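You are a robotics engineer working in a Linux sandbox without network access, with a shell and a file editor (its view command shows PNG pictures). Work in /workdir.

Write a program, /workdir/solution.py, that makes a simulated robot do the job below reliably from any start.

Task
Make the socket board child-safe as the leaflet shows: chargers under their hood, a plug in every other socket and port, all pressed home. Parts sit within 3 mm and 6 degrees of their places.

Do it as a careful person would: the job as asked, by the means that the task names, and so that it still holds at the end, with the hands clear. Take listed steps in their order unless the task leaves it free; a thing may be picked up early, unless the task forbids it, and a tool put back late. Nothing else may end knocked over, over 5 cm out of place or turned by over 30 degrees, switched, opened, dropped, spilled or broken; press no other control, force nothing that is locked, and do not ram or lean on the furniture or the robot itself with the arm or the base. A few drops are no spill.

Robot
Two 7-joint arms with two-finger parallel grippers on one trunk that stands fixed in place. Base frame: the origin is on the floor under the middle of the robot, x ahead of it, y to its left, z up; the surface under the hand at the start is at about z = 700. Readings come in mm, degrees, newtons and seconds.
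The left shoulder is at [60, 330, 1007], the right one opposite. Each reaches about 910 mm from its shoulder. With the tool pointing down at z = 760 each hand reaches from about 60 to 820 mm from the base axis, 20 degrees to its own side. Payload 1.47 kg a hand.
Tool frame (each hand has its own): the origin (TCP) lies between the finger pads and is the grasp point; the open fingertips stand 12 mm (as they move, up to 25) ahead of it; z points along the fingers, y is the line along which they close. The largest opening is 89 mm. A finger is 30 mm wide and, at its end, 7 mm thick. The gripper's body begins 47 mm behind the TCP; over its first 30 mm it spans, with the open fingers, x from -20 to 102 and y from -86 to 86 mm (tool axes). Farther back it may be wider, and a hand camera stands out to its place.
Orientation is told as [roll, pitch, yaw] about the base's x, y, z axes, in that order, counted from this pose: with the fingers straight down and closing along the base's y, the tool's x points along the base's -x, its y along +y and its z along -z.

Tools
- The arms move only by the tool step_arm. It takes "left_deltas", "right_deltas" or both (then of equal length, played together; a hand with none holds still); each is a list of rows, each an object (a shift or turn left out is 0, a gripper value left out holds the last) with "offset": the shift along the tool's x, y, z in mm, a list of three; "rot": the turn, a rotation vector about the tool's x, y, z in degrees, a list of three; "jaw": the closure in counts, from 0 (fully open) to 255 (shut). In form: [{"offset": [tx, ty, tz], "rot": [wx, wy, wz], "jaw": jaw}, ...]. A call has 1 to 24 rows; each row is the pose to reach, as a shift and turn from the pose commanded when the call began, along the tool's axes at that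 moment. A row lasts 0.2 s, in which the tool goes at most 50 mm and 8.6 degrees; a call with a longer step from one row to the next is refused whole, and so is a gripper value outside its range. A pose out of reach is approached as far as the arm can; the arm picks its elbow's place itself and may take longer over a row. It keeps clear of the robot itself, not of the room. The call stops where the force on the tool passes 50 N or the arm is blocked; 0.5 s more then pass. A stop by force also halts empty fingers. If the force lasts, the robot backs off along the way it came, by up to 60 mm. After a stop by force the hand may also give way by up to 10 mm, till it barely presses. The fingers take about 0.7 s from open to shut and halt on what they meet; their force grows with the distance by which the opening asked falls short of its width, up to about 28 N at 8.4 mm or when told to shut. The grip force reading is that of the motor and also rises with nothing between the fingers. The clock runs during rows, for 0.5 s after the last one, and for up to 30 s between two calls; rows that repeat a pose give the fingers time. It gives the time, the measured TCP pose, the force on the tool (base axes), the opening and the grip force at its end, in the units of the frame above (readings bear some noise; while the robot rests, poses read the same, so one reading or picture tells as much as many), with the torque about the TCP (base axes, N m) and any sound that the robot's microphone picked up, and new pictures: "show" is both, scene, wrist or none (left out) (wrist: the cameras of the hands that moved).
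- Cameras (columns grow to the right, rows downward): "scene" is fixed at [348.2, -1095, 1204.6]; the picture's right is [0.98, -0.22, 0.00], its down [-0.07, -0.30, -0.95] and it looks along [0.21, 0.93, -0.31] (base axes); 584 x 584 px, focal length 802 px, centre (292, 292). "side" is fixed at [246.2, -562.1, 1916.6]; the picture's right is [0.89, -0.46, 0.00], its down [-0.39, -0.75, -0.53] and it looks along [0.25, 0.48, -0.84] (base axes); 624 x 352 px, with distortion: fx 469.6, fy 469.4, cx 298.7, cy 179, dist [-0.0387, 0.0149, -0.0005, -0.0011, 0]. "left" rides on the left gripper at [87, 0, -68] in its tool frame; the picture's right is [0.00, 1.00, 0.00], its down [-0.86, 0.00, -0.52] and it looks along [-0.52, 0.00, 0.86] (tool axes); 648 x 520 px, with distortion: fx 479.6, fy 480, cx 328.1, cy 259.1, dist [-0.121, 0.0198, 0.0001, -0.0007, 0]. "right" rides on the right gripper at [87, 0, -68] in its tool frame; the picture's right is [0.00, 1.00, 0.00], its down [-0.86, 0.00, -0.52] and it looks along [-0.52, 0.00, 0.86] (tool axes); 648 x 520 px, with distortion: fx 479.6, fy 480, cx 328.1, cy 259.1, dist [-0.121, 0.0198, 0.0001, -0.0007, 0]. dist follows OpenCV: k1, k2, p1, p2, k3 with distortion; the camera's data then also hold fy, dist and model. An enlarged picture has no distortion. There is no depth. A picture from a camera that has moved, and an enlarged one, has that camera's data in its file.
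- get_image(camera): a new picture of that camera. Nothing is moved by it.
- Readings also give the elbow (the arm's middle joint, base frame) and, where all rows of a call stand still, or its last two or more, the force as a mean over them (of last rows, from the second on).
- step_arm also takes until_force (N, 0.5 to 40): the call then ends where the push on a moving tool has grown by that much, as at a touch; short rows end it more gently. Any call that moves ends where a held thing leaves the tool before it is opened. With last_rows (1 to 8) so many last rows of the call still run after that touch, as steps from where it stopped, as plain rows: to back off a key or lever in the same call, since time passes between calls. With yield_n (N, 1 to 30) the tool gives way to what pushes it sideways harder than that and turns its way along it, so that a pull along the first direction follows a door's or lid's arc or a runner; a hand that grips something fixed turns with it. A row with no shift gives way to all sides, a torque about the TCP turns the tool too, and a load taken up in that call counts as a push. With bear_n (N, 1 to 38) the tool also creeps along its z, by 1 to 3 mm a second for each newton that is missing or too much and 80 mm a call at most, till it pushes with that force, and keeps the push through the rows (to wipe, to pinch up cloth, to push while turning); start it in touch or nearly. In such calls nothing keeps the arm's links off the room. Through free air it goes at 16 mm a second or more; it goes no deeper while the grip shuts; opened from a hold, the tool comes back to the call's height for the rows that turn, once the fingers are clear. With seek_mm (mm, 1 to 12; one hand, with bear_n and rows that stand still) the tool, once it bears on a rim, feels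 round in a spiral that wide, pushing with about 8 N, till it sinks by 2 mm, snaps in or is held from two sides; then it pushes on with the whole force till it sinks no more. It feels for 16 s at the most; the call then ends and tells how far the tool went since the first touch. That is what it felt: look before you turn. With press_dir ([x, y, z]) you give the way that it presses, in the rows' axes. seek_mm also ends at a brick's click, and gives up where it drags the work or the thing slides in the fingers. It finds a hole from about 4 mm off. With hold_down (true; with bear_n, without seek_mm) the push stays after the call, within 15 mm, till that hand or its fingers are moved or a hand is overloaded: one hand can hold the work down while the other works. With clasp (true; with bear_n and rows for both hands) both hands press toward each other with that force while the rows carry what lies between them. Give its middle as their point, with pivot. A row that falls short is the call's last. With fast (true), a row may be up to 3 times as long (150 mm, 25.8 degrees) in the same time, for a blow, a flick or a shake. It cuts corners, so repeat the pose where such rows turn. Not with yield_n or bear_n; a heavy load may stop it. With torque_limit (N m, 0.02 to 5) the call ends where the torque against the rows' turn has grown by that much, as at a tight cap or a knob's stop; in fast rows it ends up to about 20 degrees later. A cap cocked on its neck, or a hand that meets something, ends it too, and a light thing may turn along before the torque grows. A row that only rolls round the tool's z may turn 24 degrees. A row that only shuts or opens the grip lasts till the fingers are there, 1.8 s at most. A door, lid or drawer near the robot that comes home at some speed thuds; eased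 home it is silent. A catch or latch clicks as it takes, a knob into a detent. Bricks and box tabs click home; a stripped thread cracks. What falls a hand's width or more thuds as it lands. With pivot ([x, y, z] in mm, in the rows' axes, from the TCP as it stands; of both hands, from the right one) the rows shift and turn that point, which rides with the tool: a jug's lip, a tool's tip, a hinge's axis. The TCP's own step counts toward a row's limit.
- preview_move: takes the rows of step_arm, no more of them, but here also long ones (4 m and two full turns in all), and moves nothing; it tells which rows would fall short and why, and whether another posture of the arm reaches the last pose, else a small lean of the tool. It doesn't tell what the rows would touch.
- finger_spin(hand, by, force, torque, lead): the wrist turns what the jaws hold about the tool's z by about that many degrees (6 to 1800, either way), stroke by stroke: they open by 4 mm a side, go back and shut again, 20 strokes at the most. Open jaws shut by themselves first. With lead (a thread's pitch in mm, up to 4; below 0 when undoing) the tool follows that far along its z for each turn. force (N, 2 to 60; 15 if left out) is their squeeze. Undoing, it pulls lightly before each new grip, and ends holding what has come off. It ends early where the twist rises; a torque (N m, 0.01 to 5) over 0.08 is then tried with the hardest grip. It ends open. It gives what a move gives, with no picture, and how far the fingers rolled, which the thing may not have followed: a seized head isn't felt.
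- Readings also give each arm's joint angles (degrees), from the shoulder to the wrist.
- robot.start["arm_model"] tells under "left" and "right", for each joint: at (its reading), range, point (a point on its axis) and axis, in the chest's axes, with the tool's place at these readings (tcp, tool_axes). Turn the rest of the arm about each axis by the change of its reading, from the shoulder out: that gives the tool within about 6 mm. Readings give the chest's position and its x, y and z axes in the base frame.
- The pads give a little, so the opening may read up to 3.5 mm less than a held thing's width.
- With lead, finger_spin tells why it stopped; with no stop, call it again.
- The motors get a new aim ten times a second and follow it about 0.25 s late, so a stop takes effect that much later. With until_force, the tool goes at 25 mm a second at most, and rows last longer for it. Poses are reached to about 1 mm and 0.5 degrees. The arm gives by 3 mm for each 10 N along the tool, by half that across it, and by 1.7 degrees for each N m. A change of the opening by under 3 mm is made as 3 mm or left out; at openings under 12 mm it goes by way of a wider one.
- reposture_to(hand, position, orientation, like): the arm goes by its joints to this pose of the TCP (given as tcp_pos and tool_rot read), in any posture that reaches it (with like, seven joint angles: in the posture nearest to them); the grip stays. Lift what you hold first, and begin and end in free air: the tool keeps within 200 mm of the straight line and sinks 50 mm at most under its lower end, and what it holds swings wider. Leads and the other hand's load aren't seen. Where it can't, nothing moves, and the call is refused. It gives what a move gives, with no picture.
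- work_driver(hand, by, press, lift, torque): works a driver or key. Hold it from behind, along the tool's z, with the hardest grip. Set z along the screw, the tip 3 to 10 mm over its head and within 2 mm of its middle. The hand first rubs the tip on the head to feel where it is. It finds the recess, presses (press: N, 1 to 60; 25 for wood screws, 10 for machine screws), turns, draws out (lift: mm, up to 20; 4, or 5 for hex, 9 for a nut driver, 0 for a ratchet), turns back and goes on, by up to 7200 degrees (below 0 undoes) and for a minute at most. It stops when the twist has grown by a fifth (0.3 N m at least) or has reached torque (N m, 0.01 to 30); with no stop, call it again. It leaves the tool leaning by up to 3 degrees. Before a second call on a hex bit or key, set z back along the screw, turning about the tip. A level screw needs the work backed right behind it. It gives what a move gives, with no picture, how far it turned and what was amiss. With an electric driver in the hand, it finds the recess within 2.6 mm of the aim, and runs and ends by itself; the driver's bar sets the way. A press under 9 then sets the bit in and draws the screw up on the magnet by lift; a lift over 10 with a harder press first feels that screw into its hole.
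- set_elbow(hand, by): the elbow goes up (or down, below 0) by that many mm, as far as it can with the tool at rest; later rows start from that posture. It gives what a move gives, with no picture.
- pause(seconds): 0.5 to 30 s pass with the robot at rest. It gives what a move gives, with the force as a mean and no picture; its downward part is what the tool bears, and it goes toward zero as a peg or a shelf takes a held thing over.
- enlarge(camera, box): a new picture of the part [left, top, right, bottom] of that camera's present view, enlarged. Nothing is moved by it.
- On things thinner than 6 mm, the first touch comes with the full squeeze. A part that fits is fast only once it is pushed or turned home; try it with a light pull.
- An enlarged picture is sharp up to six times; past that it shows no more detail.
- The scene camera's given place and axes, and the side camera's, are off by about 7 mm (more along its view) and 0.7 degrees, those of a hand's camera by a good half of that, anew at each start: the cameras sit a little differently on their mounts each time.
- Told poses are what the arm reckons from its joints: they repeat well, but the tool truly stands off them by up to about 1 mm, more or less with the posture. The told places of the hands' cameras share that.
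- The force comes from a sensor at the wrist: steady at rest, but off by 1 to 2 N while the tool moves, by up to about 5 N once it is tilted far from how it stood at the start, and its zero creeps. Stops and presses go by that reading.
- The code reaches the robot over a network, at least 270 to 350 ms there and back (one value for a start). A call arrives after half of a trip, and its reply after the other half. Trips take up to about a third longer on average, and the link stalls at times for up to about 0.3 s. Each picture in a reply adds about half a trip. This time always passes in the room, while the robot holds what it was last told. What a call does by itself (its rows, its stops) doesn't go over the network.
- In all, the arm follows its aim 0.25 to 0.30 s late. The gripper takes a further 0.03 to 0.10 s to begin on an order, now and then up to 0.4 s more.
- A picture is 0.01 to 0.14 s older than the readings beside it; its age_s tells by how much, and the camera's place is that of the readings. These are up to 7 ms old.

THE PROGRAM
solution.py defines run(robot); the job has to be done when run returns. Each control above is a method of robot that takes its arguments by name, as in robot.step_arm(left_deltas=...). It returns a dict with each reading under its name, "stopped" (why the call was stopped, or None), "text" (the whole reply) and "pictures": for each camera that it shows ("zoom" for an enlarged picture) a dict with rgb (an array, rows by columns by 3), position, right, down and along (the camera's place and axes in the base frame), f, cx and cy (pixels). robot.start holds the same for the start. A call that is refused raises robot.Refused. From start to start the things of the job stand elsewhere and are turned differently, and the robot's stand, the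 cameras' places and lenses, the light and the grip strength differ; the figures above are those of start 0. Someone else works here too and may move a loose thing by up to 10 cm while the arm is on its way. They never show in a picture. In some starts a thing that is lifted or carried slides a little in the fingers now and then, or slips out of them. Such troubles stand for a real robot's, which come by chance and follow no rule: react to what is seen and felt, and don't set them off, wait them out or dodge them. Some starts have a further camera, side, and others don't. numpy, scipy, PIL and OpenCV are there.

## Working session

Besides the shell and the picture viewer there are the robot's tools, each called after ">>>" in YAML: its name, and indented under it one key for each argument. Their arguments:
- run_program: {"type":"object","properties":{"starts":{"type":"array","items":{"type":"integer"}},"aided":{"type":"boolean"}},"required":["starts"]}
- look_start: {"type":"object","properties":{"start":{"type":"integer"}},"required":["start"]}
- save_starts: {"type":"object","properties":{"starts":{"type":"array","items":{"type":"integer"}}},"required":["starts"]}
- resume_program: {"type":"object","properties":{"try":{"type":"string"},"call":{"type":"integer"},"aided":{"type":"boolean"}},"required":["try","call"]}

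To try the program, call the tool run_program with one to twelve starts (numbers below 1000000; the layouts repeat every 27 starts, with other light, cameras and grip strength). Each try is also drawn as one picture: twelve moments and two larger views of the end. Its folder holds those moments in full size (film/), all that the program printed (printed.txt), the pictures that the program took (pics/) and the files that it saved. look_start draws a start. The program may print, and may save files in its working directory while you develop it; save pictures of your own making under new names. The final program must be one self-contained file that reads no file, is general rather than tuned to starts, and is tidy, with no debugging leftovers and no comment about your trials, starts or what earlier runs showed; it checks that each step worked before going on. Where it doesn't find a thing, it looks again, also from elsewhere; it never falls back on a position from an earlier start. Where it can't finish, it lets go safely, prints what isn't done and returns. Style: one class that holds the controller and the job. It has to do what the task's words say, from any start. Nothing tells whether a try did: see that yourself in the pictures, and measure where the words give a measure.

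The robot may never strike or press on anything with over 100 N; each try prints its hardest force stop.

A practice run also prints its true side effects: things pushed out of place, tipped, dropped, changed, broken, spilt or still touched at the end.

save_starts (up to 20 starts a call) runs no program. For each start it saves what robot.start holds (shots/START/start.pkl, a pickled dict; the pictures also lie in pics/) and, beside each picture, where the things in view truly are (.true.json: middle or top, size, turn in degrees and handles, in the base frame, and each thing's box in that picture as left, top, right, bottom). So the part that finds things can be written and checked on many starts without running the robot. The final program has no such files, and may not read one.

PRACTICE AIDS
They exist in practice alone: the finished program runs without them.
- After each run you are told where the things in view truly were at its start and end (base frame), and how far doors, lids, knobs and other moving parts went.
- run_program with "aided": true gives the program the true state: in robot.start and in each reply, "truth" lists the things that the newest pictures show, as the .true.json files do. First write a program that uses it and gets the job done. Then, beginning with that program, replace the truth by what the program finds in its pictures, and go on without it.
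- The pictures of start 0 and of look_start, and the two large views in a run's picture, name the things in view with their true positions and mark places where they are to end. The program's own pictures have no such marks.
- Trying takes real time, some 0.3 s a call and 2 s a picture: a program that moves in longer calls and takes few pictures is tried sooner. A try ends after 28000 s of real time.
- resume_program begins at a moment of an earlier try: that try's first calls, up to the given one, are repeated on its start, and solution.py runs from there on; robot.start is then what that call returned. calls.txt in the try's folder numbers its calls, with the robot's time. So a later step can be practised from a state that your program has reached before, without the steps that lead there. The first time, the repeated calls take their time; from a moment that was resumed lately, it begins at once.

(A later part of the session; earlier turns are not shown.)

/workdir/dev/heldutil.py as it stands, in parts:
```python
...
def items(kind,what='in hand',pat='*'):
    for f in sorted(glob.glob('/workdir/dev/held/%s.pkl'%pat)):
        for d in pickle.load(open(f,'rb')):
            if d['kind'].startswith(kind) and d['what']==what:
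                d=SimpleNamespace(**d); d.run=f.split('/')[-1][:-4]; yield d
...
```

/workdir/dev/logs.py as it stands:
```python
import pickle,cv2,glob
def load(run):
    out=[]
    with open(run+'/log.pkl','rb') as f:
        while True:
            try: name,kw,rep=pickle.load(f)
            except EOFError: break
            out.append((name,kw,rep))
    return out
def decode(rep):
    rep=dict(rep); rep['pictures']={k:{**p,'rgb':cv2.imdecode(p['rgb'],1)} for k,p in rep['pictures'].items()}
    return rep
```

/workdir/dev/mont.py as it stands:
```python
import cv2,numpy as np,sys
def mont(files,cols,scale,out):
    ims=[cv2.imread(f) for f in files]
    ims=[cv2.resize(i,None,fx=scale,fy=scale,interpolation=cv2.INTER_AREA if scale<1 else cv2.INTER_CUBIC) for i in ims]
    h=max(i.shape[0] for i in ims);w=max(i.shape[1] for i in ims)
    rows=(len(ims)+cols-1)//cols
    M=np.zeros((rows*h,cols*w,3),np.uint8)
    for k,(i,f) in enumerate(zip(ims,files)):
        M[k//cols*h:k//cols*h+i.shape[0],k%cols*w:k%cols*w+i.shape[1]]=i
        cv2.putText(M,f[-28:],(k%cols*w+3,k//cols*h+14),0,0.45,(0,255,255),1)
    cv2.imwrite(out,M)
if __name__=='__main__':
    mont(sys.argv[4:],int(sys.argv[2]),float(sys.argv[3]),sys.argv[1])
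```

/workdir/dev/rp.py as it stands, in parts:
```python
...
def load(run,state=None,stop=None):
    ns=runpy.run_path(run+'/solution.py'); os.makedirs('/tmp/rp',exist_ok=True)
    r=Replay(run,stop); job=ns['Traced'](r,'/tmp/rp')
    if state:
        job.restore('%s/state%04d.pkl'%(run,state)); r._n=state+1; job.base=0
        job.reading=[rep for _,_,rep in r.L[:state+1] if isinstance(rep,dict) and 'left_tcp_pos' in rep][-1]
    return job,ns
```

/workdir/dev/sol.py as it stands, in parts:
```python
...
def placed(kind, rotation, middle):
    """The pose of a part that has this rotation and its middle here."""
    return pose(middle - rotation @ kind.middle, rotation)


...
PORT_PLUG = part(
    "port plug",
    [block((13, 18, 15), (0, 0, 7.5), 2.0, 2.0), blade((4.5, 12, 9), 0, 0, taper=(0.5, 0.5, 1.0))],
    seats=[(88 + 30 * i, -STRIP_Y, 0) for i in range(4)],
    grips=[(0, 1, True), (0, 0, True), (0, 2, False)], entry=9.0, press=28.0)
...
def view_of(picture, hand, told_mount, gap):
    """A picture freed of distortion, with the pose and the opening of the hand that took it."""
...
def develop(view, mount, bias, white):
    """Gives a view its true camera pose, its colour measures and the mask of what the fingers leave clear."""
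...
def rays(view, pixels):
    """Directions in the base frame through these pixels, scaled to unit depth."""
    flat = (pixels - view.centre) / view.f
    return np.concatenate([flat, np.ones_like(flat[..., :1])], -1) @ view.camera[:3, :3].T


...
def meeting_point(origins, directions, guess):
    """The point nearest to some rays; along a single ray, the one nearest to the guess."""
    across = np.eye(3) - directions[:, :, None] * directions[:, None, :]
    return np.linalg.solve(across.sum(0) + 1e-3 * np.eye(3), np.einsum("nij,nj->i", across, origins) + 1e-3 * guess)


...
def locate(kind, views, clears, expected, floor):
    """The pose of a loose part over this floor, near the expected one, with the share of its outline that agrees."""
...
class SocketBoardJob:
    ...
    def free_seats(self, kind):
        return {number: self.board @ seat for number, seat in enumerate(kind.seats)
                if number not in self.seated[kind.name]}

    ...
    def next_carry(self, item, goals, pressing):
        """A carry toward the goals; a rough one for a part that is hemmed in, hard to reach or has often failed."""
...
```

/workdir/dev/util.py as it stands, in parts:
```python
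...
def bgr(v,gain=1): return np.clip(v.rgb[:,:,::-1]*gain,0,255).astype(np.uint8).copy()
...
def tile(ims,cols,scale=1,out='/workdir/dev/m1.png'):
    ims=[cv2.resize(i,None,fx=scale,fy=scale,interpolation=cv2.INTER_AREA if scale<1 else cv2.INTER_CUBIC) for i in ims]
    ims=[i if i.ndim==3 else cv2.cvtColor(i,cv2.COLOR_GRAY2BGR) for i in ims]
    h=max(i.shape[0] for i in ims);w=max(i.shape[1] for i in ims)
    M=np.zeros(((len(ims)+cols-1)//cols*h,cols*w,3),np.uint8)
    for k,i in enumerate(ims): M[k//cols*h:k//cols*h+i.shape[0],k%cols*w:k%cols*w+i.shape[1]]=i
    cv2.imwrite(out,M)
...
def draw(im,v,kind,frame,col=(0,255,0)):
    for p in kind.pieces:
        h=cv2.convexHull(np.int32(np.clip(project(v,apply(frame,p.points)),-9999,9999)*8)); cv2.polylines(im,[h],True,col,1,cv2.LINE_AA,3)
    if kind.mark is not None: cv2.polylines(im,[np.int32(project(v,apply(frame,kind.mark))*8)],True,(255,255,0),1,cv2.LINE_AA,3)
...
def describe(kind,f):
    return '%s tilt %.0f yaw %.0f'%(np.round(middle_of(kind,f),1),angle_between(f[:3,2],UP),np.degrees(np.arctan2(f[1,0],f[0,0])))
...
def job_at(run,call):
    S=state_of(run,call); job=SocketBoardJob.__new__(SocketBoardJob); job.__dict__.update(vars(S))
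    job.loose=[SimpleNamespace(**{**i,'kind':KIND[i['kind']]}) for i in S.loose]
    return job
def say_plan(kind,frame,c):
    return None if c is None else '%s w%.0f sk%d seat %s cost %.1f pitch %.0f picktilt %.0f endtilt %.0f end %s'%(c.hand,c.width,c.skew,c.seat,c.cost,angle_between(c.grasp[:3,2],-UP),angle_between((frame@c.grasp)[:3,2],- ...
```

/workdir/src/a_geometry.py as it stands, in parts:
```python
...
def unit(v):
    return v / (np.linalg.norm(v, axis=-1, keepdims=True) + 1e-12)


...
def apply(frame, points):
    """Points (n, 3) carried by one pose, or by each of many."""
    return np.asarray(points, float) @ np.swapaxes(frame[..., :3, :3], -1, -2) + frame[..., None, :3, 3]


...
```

View /workdir/dev/m1.png

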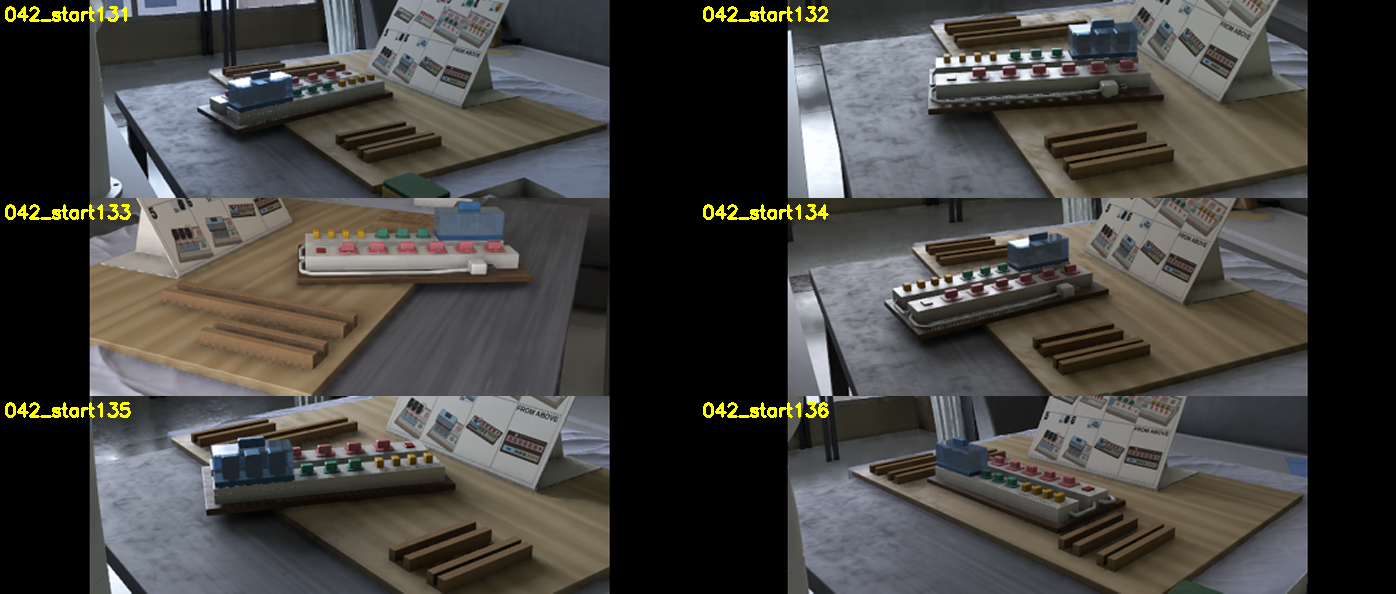

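View /workdir/dev/m2.png

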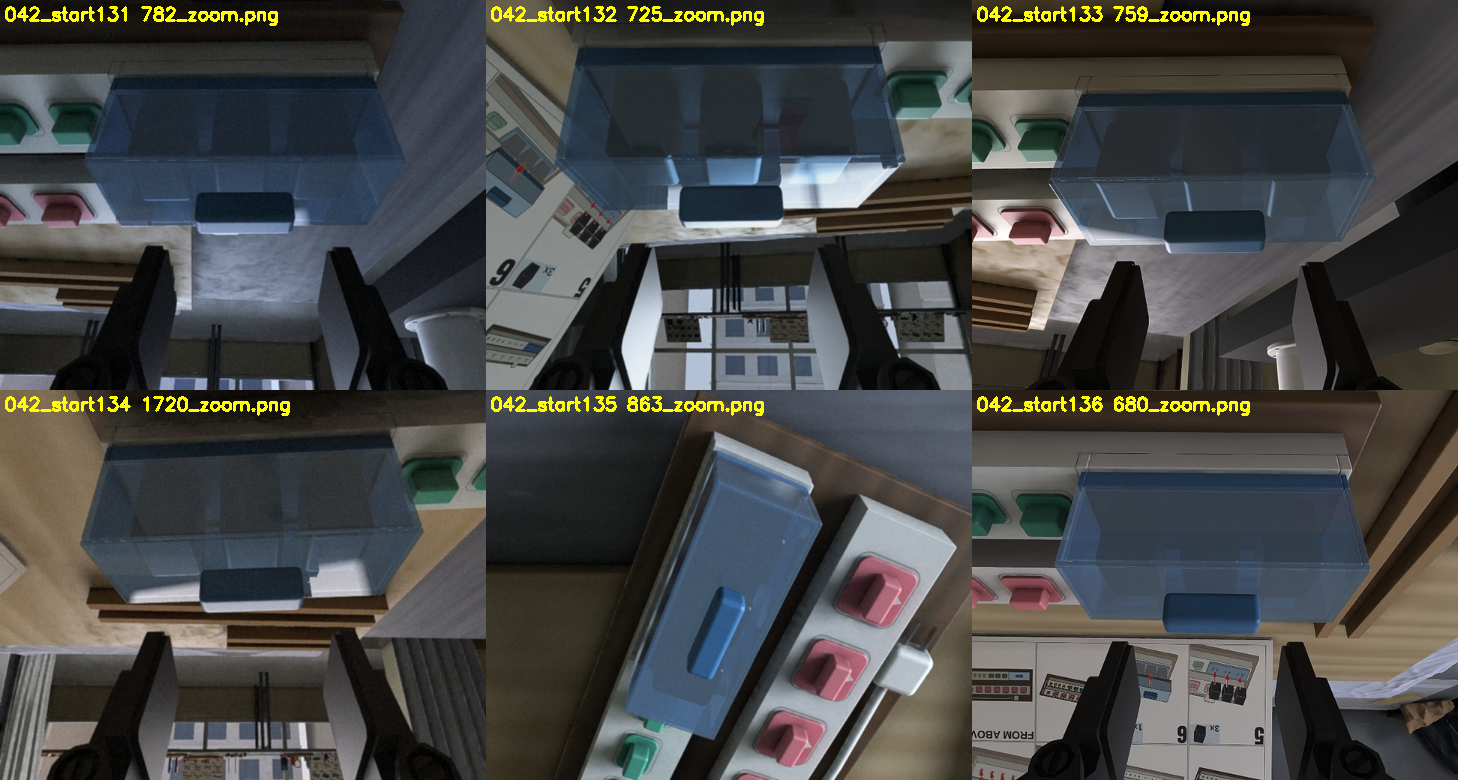

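View /workdir/runs/042_start134/film.png

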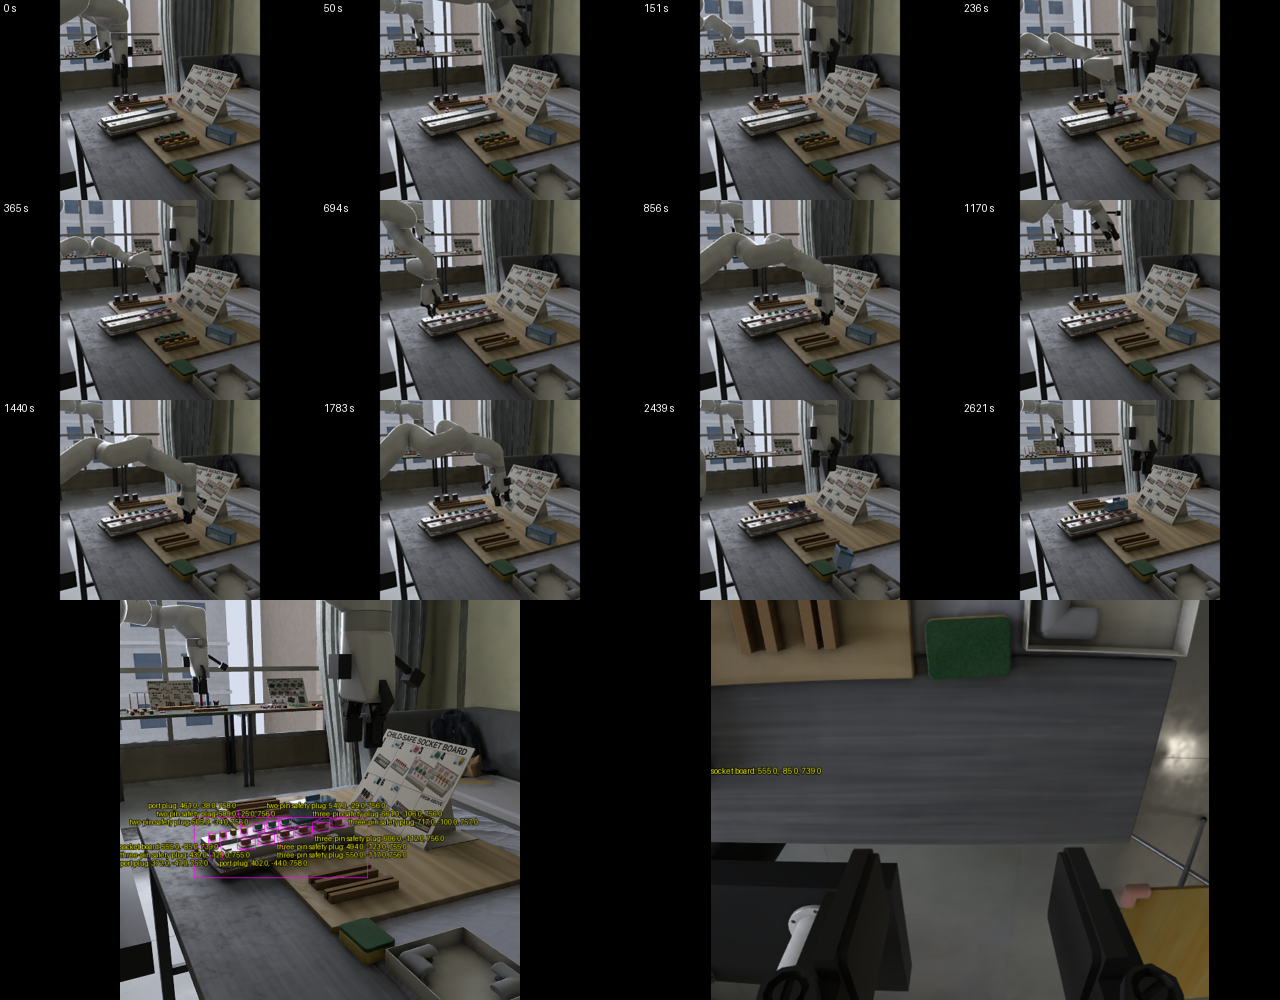

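```bash
cd /workdir/runs/042_start134; head -5 calls.txt | cut -c1-250; wc -l calls.txt; cat printed.txt; awk '{print}' calls.txt | sed -n 470,700p | cut -c1-110 | awk 'NR%4==0' | head -60; ls pics | grep png | sort -n | sed -n 150,200p | tr '\n' ' '
```

```text
1 5.5 s step_arm
2 7.3 s reposture_to
3 12.9 s step_arm
4 14.1 s set_elbow
5 16.4 s reposture_to
1649 calls.txt
Setback: the three-pin plug is not seen where it was.
Setback: the part does not come to rest over its seat.
Setback: the port plug does not come to lie handily.
Setback: the move was stopped: stopped in row 10 (right hand): the held thing left the tool; the commanded pose is now the measured one.
Setback: the port plug does not come to lie handily.
Setback: the hood has slipped out of the fingers.
Setback: the hood is not where it was.
Setback: the hood is not where it was.
Setback: the hood is not where it was.
Setback: the hood is not where it was.
Setback: the hood is not where it was.
All parts are seated.
473 735.8 s step_arm
477 739.2 s get_image
481 744.4 s get_image
485 765.8 s step_arm
489 770.1 s step_arm
493 773.8 s step_arm
497 779.1 s enlarge
501 782.8 s step_arm
505 785.7 s get_image
509 788.7 s enlarge
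513 796.2 s step_arm
517 801.5 s preview_move
521 808.5 s step_arm
525 811.5 s get_image
529 818.0 s get_image
533 822.2 s preview_move
537 832.8 s preview_move
541 840.3 s step_arm
545 845.2 s enlarge
549 851.3 s enlarge
553 856.6 s preview_move
557 863.6 s step_arm
561 867.0 s preview_move
565 875.6 s step_arm
569 881.7 s step_arm
573 885.1 s enlarge
577 892.2 s step_arm
581 897.0 s enlarge
585 904.2 s preview_move
589 911.1 s step_arm
593 915.1 s step_arm
597 921.8 s step_arm
601 927.1 s step_arm
605 931.5 s enlarge
609 941.9 s step_arm
613 945.7 s preview_move
617 950.3 s step_arm
621 957.1 s preview_move
625 963.3 s step_arm
629 971.2 s enlarge
633 977.3 s enlarge
637 980.6 s preview_move
641 990.2 s step_arm
645 997.0 s preview_move
649 1003.3 s step_arm
653 1011.1 s enlarge
657 1017.2 s enlarge
661 1020.3 s preview_move
665 1026.9 s step_arm
669 1030.2 s preview_move
673 1040.7 s step_arm
677 1047.0 s step_arm
681 1052.9 s step_arm
685 1058.4 s preview_move
689 1066.0 s step_arm
693 1069.5 s preview_move
697 1081.5 s step_arm
509_zoom.png 512_zoom.png 515_zoom.png 520_zoom.png 523_right.png 524_zoom.png 526_right.png 527_zoom.png 530_right.png 532_right.png 535_right.png 537_right.png 540_right.png 542_right.png 547_zoom.png 549_right.png 550_zoom.png 552_right.png 553_zoom.png 555_right.png 556_zoom.png 558_right.png 559_zoom.png 569_right.png 572_right.png 576_right.png 580_left.png 583_left.png 586_left.png 590_zoom.png 593_zoom.png 596_zoom.png 600_zoom.png 604_zoom.png 612_zoom.png 615_zoom.png 618_zoom.png 622_zoom.png 625_zoom.png 633_zoom.png 637_zoom.png 640_zoom.png 644_zoom.png 647_zoom.png 655_zoom.png 658_zoom.png 661_zoom.png 665_zoom.png 668_zoom.png 677_zoom.png 680_zoom.png 
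```

```bash
cd /workdir/dev; cat show.py; cat hook_log.py | head -120
```

```text
import sys,glob
from mont import mont
run=sys.argv[1]; files=[]
for n in sys.argv[2:]: files+=sorted(glob.glob('%s/v%04d*.jpg'%(run,int(n))))
cols=min(4,len(files)); mont(files,cols,0.7 if cols>2 else 1,'/workdir/dev/m1.png')
import pickle, time as _time


class Logged:
    """Records every call and reply; pictures go to PNG files."""
    def __init__(self, robot):
        self._r = robot; self.Refused = robot.Refused; self.start = robot.start
        self._f = open('log.pkl', 'wb'); self._n = 0
        self._put('start', {}, robot.start)
    def _put(self, name, kw, reply):
        if isinstance(reply, dict):
            reply = dict(reply)
            reply['pictures'] = {k: {**p, 'rgb': cv2.imencode('.png', p['rgb'], [cv2.IMWRITE_PNG_COMPRESSION, 1])[1]} for k, p in reply.get('pictures', {}).items()}
        pickle.dump((name, kw, reply), self._f); self._f.flush(); self._n += 1
    def __getattr__(self, name):
        def call(**kw):
            try:
                reply = getattr(self._r, name)(**kw)
            except self.Refused as e:
                self._put(name, kw, 'REFUSED ' + str(e)); raise
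            self._put(name, kw, reply)
            return reply
        return call
```

```bash
cd /workdir/dev; cat mont.py; cat replay.py; cat > rawm.py <<'E'
import sys,glob,cv2,numpy as np,os
d='/workdir/runs/'+sys.argv[1]; a,b=int(sys.argv[2]),int(sys.argv[3]); w=int(sys.argv[4]) if len(sys.argv)>4 else 200
fs=[f for f in sorted(glob.glob(d+'/pics/*.png'),key=lambda f:int(os.path.basename(f).split('_')[0])) if a<=int(os.path.basename(f).split('_')[0])<=b]
ims=[]
for f in fs:
    im=cv2.resize(cv2.imread(f),(w,int(w*.8)),interpolation=cv2.INTER_AREA); cv2.putText(im,os.path.basename(f)[:-4],(2,12),0,.45,(0,255,255),1); ims.append(im)
c=1600//w
while len(ims)%c: ims.append(ims[0]*0)
cv2.imwrite('m1.png',np.vstack([np.hstack(ims[i:i+c]) for i in range(0,len(ims),c)])); print(len(fs))
E
python rawm.py 042_start134 520 790
```

```text
import cv2,numpy as np,sys
def mont(files,cols,scale,out):
    ims=[cv2.imread(f) for f in files]
    ims=[cv2.resize(i,None,fx=scale,fy=scale,interpolation=cv2.INTER_AREA if scale<1 else cv2.INTER_CUBIC) for i in ims]
    h=max(i.shape[0] for i in ims);w=max(i.shape[1] for i in ims)
    rows=(len(ims)+cols-1)//cols
    M=np.zeros((rows*h,cols*w,3),np.uint8)
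    for k,(i,f) in enumerate(zip(ims,files)):
        M[k//cols*h:k//cols*h+i.shape[0],k%cols*w:k%cols*w+i.shape[1]]=i
        cv2.putText(M,f[-28:],(k%cols*w+3,k//cols*h+14),0,0.45,(0,255,255),1)
    cv2.imwrite(out,M)
if __name__=='__main__':
    mont(sys.argv[4:],int(sys.argv[2]),float(sys.argv[3]),sys.argv[1])
import logs
class Diverged(BaseException): pass
class Replay:
    class Refused(Exception): pass
    def __init__(s,run,stop=None):
        s.L=logs.load(run); s.start=logs.decode(s.L[0][2]); s._n=1; s.stop=stop
    def __getattr__(s,name):
        def call(**kw):
            if s._n>=len(s.L) or (s.stop and s._n>=s.stop): raise Diverged('end at %d'%s._n)
            n,k,rep=s.L[s._n]
            if n!=name: raise Diverged('call %d: %s instead of %s'%(s._n,name,n))
            s._n+=1
            if isinstance(rep,str): raise s.Refused(rep)
            return logs.decode(rep)
        return call
73
```

View /workdir/dev/m1.png

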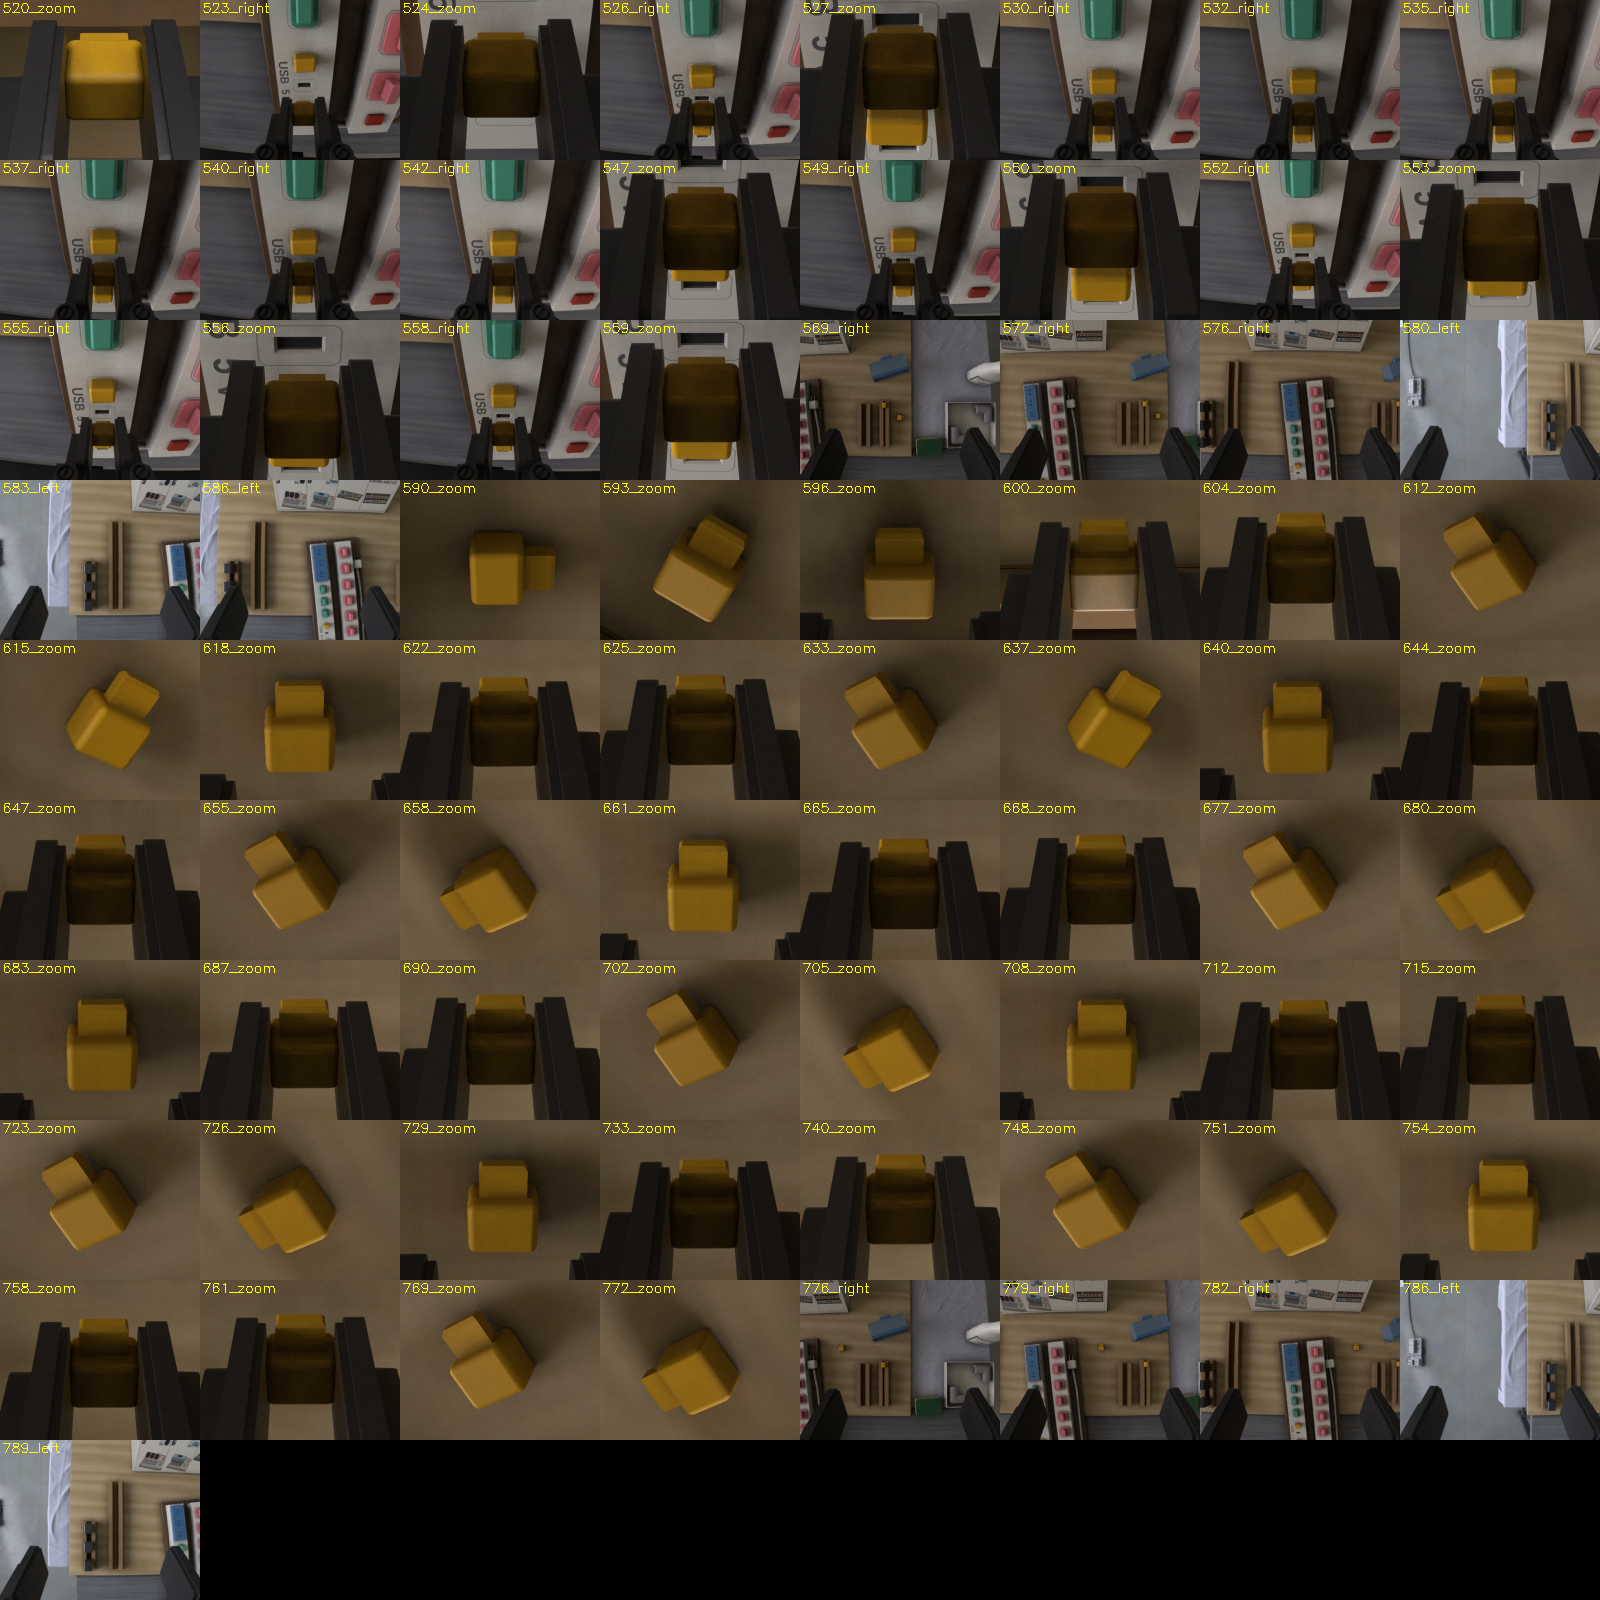

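```bash
cd /workdir/dev; cat util.py | head -80; cat ../runs/042_start134/pics/612_zoom.json; ls ../runs | tail -40 | tr '\n' ' '; ls ../runs/033_start107 | grep state | tr '\n' ' '; cat hook_trace.py | head -150
```

```text
import sys; sys.path.insert(0,'/workdir/dev')
from sol import *
import sol, pickle, time, logs, glob
np.set_printoptions(precision=2,suppress=True,linewidth=170)
TRUTH=pickle.load(open('/workdir/dev/truth.pkl','rb'))
def true_board(s):
    b=[x for x in TRUTH[s%27] if x['name']=='socket board'][0]
    R=about(2,b['yaw']); return pose(np.array(b['centre'])+R@[-1,-11,17.5],R)
def told_mounts(start):
    out={}
    for h in ('left','right'):
        R=Rotation.from_euler('xyz',start[h+'_tool_rot'],degrees=True).as_matrix()@FINGERS_DOWN
        out[h]=inverse(pose(start[h+'_tcp_pos'],R))@told_frame(start['pictures'][h])
    return out
def views_of(run):
    L=logs.load(run); M=told_mounts(L[0][2]); out=[]; last=L[0][2]
    for k,(name,kw,rep) in enumerate(L):
        if not isinstance(rep,dict): continue
        if 'left_finger_gap' in rep: last=rep
        if name in('get_image','enlarge'):
            h=kw['camera']; p=list(logs.decode(rep)['pictures'].values())[0]
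            v=view_of(p,h,M[h],last[h+'_finger_gap']); v.hand=h; v.zoom=name=='enlarge'; v.call=k
            out.append(develop(v,M[h],np.zeros(3),np.ones(3)))
    return out,M
def bgr(v,gain=1): return np.clip(v.rgb[:,:,::-1]*gain,0,255).astype(np.uint8).copy()
def dots(im,px,col,r=1):
    for p in px:
        if abs(p).max()<5000: cv2.circle(im,(int(p[0]*8),int(p[1]*8)),int(r*8),col,-1,cv2.LINE_AA,3)
def tile(ims,cols,scale=1,out='/workdir/dev/m1.png'):
    ims=[cv2.resize(i,None,fx=scale,fy=scale,interpolation=cv2.INTER_AREA if scale<1 else cv2.INTER_CUBIC) for i in ims]
    ims=[i if i.ndim==3 else cv2.cvtColor(i,cv2.COLOR_GRAY2BGR) for i in ims]
    h=max(i.shape[0] for i in ims);w=max(i.shape[1] for i in ims)
    M=np.zeros(((len(ims)+cols-1)//cols*h,cols*w,3),np.uint8)
    for k,i in enumerate(ims): M[k//cols*h:k//cols*h+i.shape[0],k%cols*w:k%cols*w+i.shape[1]]=i
    cv2.imwrite(out,M)
def label(im,t): cv2.putText(im,t,(4,16),0,0.55,(0,255,255),1,cv2.LINE_AA); return im
def draw(im,v,kind,frame,col=(0,255,0)):
    for p in kind.pieces:
        h=cv2.convexHull(np.int32(np.clip(project(v,apply(frame,p.points)),-9999,9999)*8)); cv2.polylines(im,[h],True,col,1,cv2.LINE_AA,3)
    if kind.mark is not None: cv2.polylines(im,[np.int32(project(v,apply(frame,kind.mark))*8)],True,(255,255,0),1,cv2.LINE_AA,3)
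def cutview(v,P,half,size=200):
    sc=size/(2*half/grain(v,P)); sh=size/2-sc*project(v,P)
    im=cv2.warpAffine(bgr(v),np.c_[np.eye(2)*sc,sh],(size,size),flags=cv2.INTER_CUBIC)
    return im,SimpleNamespace(f=v.f*sc,centre=v.centre*sc+sh,camera=v.camera)
def describe(kind,f):
    return '%s tilt %.0f yaw %.0f'%(np.round(middle_of(kind,f),1),angle_between(f[:3,2],UP),np.degrees(np.arctan2(f[1,0],f[0,0])))
KIND={k.name:k for k in LEAFLET_ORDER}
def load_sets(run):
    D=pickle.load(open(run+'/sets.pkl','rb')); V,M=views_of(run)
    for v in V: develop(v,D['mount'][v.hand],np.zeros(3),D['white'][v.hand])
    return D,{v.call:v for v in V}
import gzip
def state_of(run,call):
    f=[f for f in sorted(glob.glob(run+'/state*.pkl')) if int(f[-8:-4])<=call][-1]
    return SimpleNamespace(**pickle.load(gzip.open(f)))
_L={}
def view_at(run,call,S):
    if run not in _L: _L[run]=logs.load(run)
    L=_L[run]; name,kw,rep=L[call]; h=kw['camera']
    last=[r for _,_,r in L[:call+1] if isinstance(r,dict) and 'left_finger_gap' in r][-1]
    v=view_of(list(logs.decode(rep)['pictures'].values())[0],h,S.told_mount[h],last[h+'_finger_gap']); v.hand=h
    return develop(v,S.mount[h],S.bias[h],S.white[h])
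def job_at(run,call):
    S=state_of(run,call); job=SocketBoardJob.__new__(SocketBoardJob); job.__dict__.update(vars(S))
    job.loose=[SimpleNamespace(**{**i,'kind':KIND[i['kind']]}) for i in S.loose]
    return job
def say_plan(kind,frame,c):
    return None if c is None else '%s w%.0f sk%d seat %s cost %.1f pitch %.0f picktilt %.0f endtilt %.0f end %s'%(c.hand,c.width,c.skew,c.seat,c.cost,angle_between(c.grasp[:3,2],-UP),angle_between((frame@c.grasp)[:3,2],-UP),angle_between((c.end@c.grasp)[:3,2],-UP),describe(kind,c.end))
{"position": [801.3, -377.5, 904.1], "right": [-0.5374, -0.7941, -0.284], "down": [-0.7449, 0.2892, 0.6013], "along": [-0.3953, 0.5346, -0.7469], "f": 2589.7, "cx": 310.7, "cy": 600.1, "age_s": 0.102}032_start102 032_start103 032_start104 032_start105 032_start106 033_start107 033_start108 033_start109 033_start110 033_start111 033_start112 034_start110 035_start110 036_start110 037_start110 038_start110 039_start113 039_start114 039_start115 039_start116 039_start117 039_start118 040_start119 040_start120 040_start121 040_start122 040_start123 040_start124 041_start125 041_start126 041_start127 041_start128 041_start129 041_start130 042_start131 042_start132 042_start133 042_start134 042_start135 042_start136 state0048.pkl state0084.pkl state0120.pkl state0156.pkl state0192.pkl state0229.pkl state0267.pkl state0300.pkl state0331.pkl state0362.pkl state0392.pkl state0424.pkl state0460.pkl state0490.pkl state0524.pkl state0558.pkl state0591.pkl RESUME = None


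class Traced(SocketBoardJob):
    """Prints and draws what the job measures."""
    def __init__(self, robot, out='.'):
        JOB[:] = [self]; self.base = 0; self.robot = robot; self.reading = robot.start
        if not RESUME: super().__init__(robot)
        else: self.restore(RESUME)
        self.out = out; self.trace = open(out + '/trace.txt', 'w'); self.count = 0
    def say(self, *a):
        self.trace.write('[%d %.0f] ' % (self.robot._n - 1, self.reading['time_s']) + ' '.join(str(x) for x in a) + '\n'); self.trace.flush()
    def note(self, what, *a):
        f = lambda x: np.round(x, 1).tolist() if isinstance(x, (float, np.ndarray, np.floating)) else x
        if what == 'plan':
            c = a[0]
            if c is None: return self.say('plan None')
            return self.say('plan', c.hand, 'w', c.width, 'skew', c.skew, 'seat', 'R' if c.rough else c.seat, 'cost %.1f' % c.cost, 'pitch %.0f' % angle_between(c.grasp[:3, 2], -UP),
                            'end', f(c.end[:3, 3]), 'tilt %.0f' % angle_between(c.end[:3, 2], UP), 'tooltilt %.0f' % angle_between((c.end @ c.grasp)[:3, 2], -UP))
        if len(a) >= 4 and hasattr(a[0], 'pieces'):
            kind, frame, share, views = a[:4]
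            extra = [np.round(x, 2).tolist() for x in a[4:]]
            if what == 'in hand':
                d = inverse(views[0].tool) @ frame @ inverse(self.held.frame)
                extra = ['moved', f(apply(d, self.held.contact[None])[0] - self.held.contact), f(rotvec_of(d[:3, :3]))]
            self.say(what, kind.name, f(middle_of(kind, frame)), 'tilt %.0f yaw %.0f' % (angle_between(frame[:3, 2], UP), np.degrees(np.arctan2(frame[1, 0], frame[0, 0]))), 'share %.2f' % share, *extra)
            for k, v in enumerate(views):
                im = np.clip(v.rgb[:, :, ::-1], 0, 255).astype(np.uint8).copy()
                for p in kind.pieces:
                    cv2.polylines(im, [cv2.convexHull(np.int32(np.clip(project(v, apply(frame, p.points)), -9999, 9999) * 8))], True, (0, 255, 0), 1, cv2.LINE_AA, 3)
                if kind.mark is not None: cv2.polylines(im, [np.int32(project(v, apply(frame, kind.mark)) * 8)], True, (255, 255, 0), 1, cv2.LINE_AA, 3)
                for p in project(v, apply(self.board, BOARD_LINES.points)):
                    if abs(p).max() < 5000: cv2.circle(im, (int(p[0] * 8), int(p[1] * 8)), 10, (0, 0, 255), -1, cv2.LINE_AA, 3)
                cv2.putText(im, '%d %s %.2f' % (self.robot._n - 1, what, share), (4, 22), 0, 0.8, (0, 255, 255), 2, cv2.LINE_AA)
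                cv2.imwrite('%s/v%04d_%s%d.jpg' % (self.out, self.robot._n - 1, what.replace(' ', ''), k), im)
            return
        self.say(what, *[f(x) for x in a])
    def track_board(self, view, *a, **k):
        before = self.board; m = super().track_board(view, *a, **k)
        if m is None: self.say('board lost')
        else:
            d = inverse(before) @ self.board
            self.say('board %.2f %d/%d' % (m.share, m.count, len(m.lines.points)), np.round(d[:3, 3], 2).tolist(), np.round(rotvec_of(d[:3, :3]), 2).tolist())
        return m
    def list_parts(self, views):
        super().list_parts(views); self.say('listed', [(i.kind.name[:5], np.round(middle_of(i.kind, i.frame)).astype(int).tolist()) for i in self.loose])
    def play(self, hand, poses, gap=None, **o):
        ok = super().play(hand, poses, gap, **o)
        if not ok: self.say('STOP', self.reading['stopped'], self.force(hand))
        if self.reading.get('heard'): self.say('HEARD', self.reading['heard'])
        return ok
    def deliver(self, item):
        state = {k: v for k, v in vars(self).items() if k not in ('robot', 'trace', 'loose', 'out', 'reading', 'base', 'skip', 'fails', 'troubles') and not callable(v)}
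        state['at_kind'] = item.kind.name; state['attempt'] = None; state['setbacks'] = [{**vars(i), 'kind': i.kind.name} for i in self.setbacks]
        state['loose'] = [{**vars(i), 'kind': i.kind.name} for i in self.loose]
        import gzip
        with gzip.open('%s/state%04d.pkl' % (self.out, self.robot._n - 1 + self.base), 'wb', 1) as f: pickle.dump(state, f)
        self.say('=== deliver', item.kind.name, np.round(middle_of(item.kind, item.frame)))
        super().deliver(item)
    def restore(self, path):
        import gzip
        state = pickle.load(gzip.open(path)); kinds = {k.name: k for k in LEAFLET_ORDER}
        state['loose'] = [SimpleNamespace(**{**i, 'kind': kinds[i['kind']]}) for i in state['loose']]
        state['setbacks'] = [SimpleNamespace(**{**i, 'kind': kinds[i['kind']]}) for i in state.get('setbacks', [])]; self.astray = False; self.attempt = None
        vars(self).update(state); self.troubles = (RuntimeError, ValueError, IndexError, cv2.error, self.robot.Refused); self.base = int(path[-8:-4])
        self.first_survey = lambda: None; self.skip = 2
    skip = 0; fails = 0; at_kind = None
    def fill(self, kind):
        if self.at_kind in (None, kind.name): self.at_kind = None; super().fill(kind)
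    def straighten(self, hand):
        if self.skip: self.skip -= 1; return
        before = self.joints(hand); super().straighten(hand); self.say('straighten', hand, np.round(before))
    def follow_route(self, hand, poses, gap):
        r = super().follow_route(hand, poses, gap)
        if not r: self.say('NO ROUTE', np.round(self.joints(hand)), np.round(posture(self.arms[hand], poses[-1]).joints))
        return r
    def recover(self):
        import sys, traceback; self.say('SETBACK', sys.exc_info()[1]); self.fails += 1
        if sys.exc_info()[0] is not RuntimeError: print(traceback.format_exc())
        if self.fails >= MOST_FAILS: raise SystemExit_('too many setbacks')
        super().recover()


MOST_FAILS = 10
_follow = follow
def follow(kind, frames, view, clear, spread, basis=None):
    r = _follow(kind, frames, view, clear, spread, basis)
    with open('follows.pkl', 'ab') as f:
        pickle.dump(dict(kind=kind.name, bare=len(kind.coloured) < len(kind.pieces) and not kind.outlet, frames=np.array(frames), call=JOB[0].robot._n - 1, clear=np.packbits(clear), spread=spread, basis=basis, result=r,
                         mount=JOB[0].mount, bias=JOB[0].bias, white=JOB[0].white, told_mount=JOB[0].told_mount), f)
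    return r
JOB = []
class SystemExit_(Exception): pass


def run(robot):
    job = Traced(Logged(robot))
    try: job.work()
    except SystemExit_: print('aborted')
    finally: print('time', job.reading['time_s'], 'calls', job.robot._n)
```

```bash
cd /workdir/dev; cat > t42.py <<'E'
from util import *
import json
job=job_at('../runs/033_start107',460)
print(job.board, job.seated.keys(), {k:list(v) for k,v in job.seated.items()})
def rawview(run,n,job,hand='right'):
    f=glob.glob('../runs/%s/pics/%03d_*.png'%(run,n))[0]; p=json.load(open(f[:-4]+'.json')); p['rgb']=cv2.imread(f)[:,:,::-1].copy()
    v=view_of(p,hand,job.told_mount[hand],88.8); return develop(v,job.told_mount[hand],np.zeros(3),np.ones(3))
if __name__=='__main__':
  for w in PORT_PLUG.ways: print('way',np.round(w.rotation[2],2),w.depth,w.rock)
  ims=[]
  for pair in ((590,593),(612,615),(633,637),(655,658),(677,680),(769,772)):
    V=[rawview('042_start134',n,job) for n in pair]
    o=np.array([v.camera[:3,3] for v in V]); d=np.array([unit(rays(v,np.array([324.,260.]))) for v in V])
    g=meeting_point(o,d,np.array([650,-300,720.]))
    fr,sh=locate(PORT_PLUG,V,[v.clear for v in V],placed(PORT_PLUG,np.eye(3),g),715)
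    print(pair,describe(PORT_PLUG,fr),np.round(fr[2,:3],2),'z',np.round(fr[:3,2],2),sh)
    for v in V: im=bgr(v,1.5); draw(im,v,PORT_PLUG,fr); ims.append(im)
    job.seated[PORT_PLUG.name]={0:PORT_PLUG.seats[0],2:PORT_PLUG.seats[2]}
    item=SimpleNamespace(kind=PORT_PLUG,frame=fr); job.loose=[i for i in job.loose if i.kind is not PORT_PLUG]+[item]; job.setbacks=[]
    c=job.next_carry(item,job.free_seats(PORT_PLUG),True); print('   ',say_plan(PORT_PLUG,fr,c),np.round(c.end[2,:3],2), 'drop', apply(c.end,PORT_PLUG.points)[:,2].min()-job.level)
  tile(ims,6,.4)
E
python t42.py
```

```text
[[ -0.99   0.1   -0.01 555.82]
 [ -0.1   -0.99  -0.   -67.1 ]
 [ -0.01  -0.     1.   755.87]
 [  0.     0.     0.     1.  ]] dict_keys(['three-pin plug', 'two-pin plug', 'port plug', 'charger', 'hood']) {'three-pin plug': [0, 1, 2, 3, 4, 5], 'two-pin plug': [0, 1, 2], 'port plug': [0, 1, 3], 'charger': [], 'hood': []}
way [ 1. -0.  0.] 6.500000000006347 31.865978676833507
way [-1.  0.  0.] 6.500000000006347 31.865978676833507
way [-0.  0. -1.] 8.959468459605928 26.668544450843925
way [0. 1. 0.] 9.000000000006347 24.17764678632717
way [-0. -1.  0.] 9.000000000006347 24.17764678632717
way [0. 0. 1.] 15.04054404056889 6.636534368087929
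(590, 593) [ 633.5 -480.1  719.2] tilt 89 yaw -169 [1.   0.07 0.01] z [0.01 1.   0.01] 0.5950704225352113
    right w18 sk0 seat None cost 19.1 pitch 90 picktilt 4 endtilt 0 end [ 730.  -260.   721.6] tilt 90 yaw 0 [1. 0. 0.] drop 0.5000000000001137
(612, 615) [ 734.6 -264.3  720.1] tilt 89 yaw -81 [1.   0.06 0.01] z [-1.    0.01  0.01] 0.5432525951557093
    right w18 sk0 seat None cost 18.8 pitch 83 picktilt 8 endtilt 8 end [ 530.  -260.   721.6] tilt 90 yaw 0 [1. 0. 0.] drop 0.5000000000001137
(633, 637) [ 736.5 -264.7  720. ] tilt 90 yaw -82 [1.   0.06 0.01] z [-1.    0.01  0.01] 0.5709342560553633
    right w18 sk0 seat None cost 18.8 pitch 83 picktilt 8 endtilt 8 end [ 530.  -260.   721.6] tilt 90 yaw 0 [1. 0. 0.] drop 0.5000000000001137
(655, 658) [ 736.6 -263.4  718.5] tilt 89 yaw 19 [ 1.   -0.    0.01] z [-0.95 -0.32  0.01] 0.19285714285714287
    right w18 sk0 seat None cost 19.0 pitch 83 picktilt 7 endtilt 8 end [ 736.6 -263.4  721.6] tilt 90 yaw 0 [1. 0. 0.] drop 0.5000000000001137
(677, 680) [ 736.8 -262.6  717.4] tilt 95 yaw 158 [ 1.   -0.03 -0.09] z [-1.    0.01 -0.09] 0.5302491103202847
    right w18 sk0 seat None cost 19.3 pitch 97 picktilt 3 endtilt 8 end [ 530.  -260.   721.6] tilt 90 yaw 0 [1. 0. 0.] drop 0.5000000000001137
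(769, 772) [ 740.4 -261.   717.3] tilt 92 yaw -175 [ 1.    0.   -0.04] z [-1.   -0.   -0.04] 0.48398576512455516
    right w18 sk0 seat None cost 19.2 pitch 90 picktilt 2 endtilt 0 end [ 740.4 -261.   721.6] tilt 90 yaw 0 [1. 0. 0.] drop 0.5000000000001137
```

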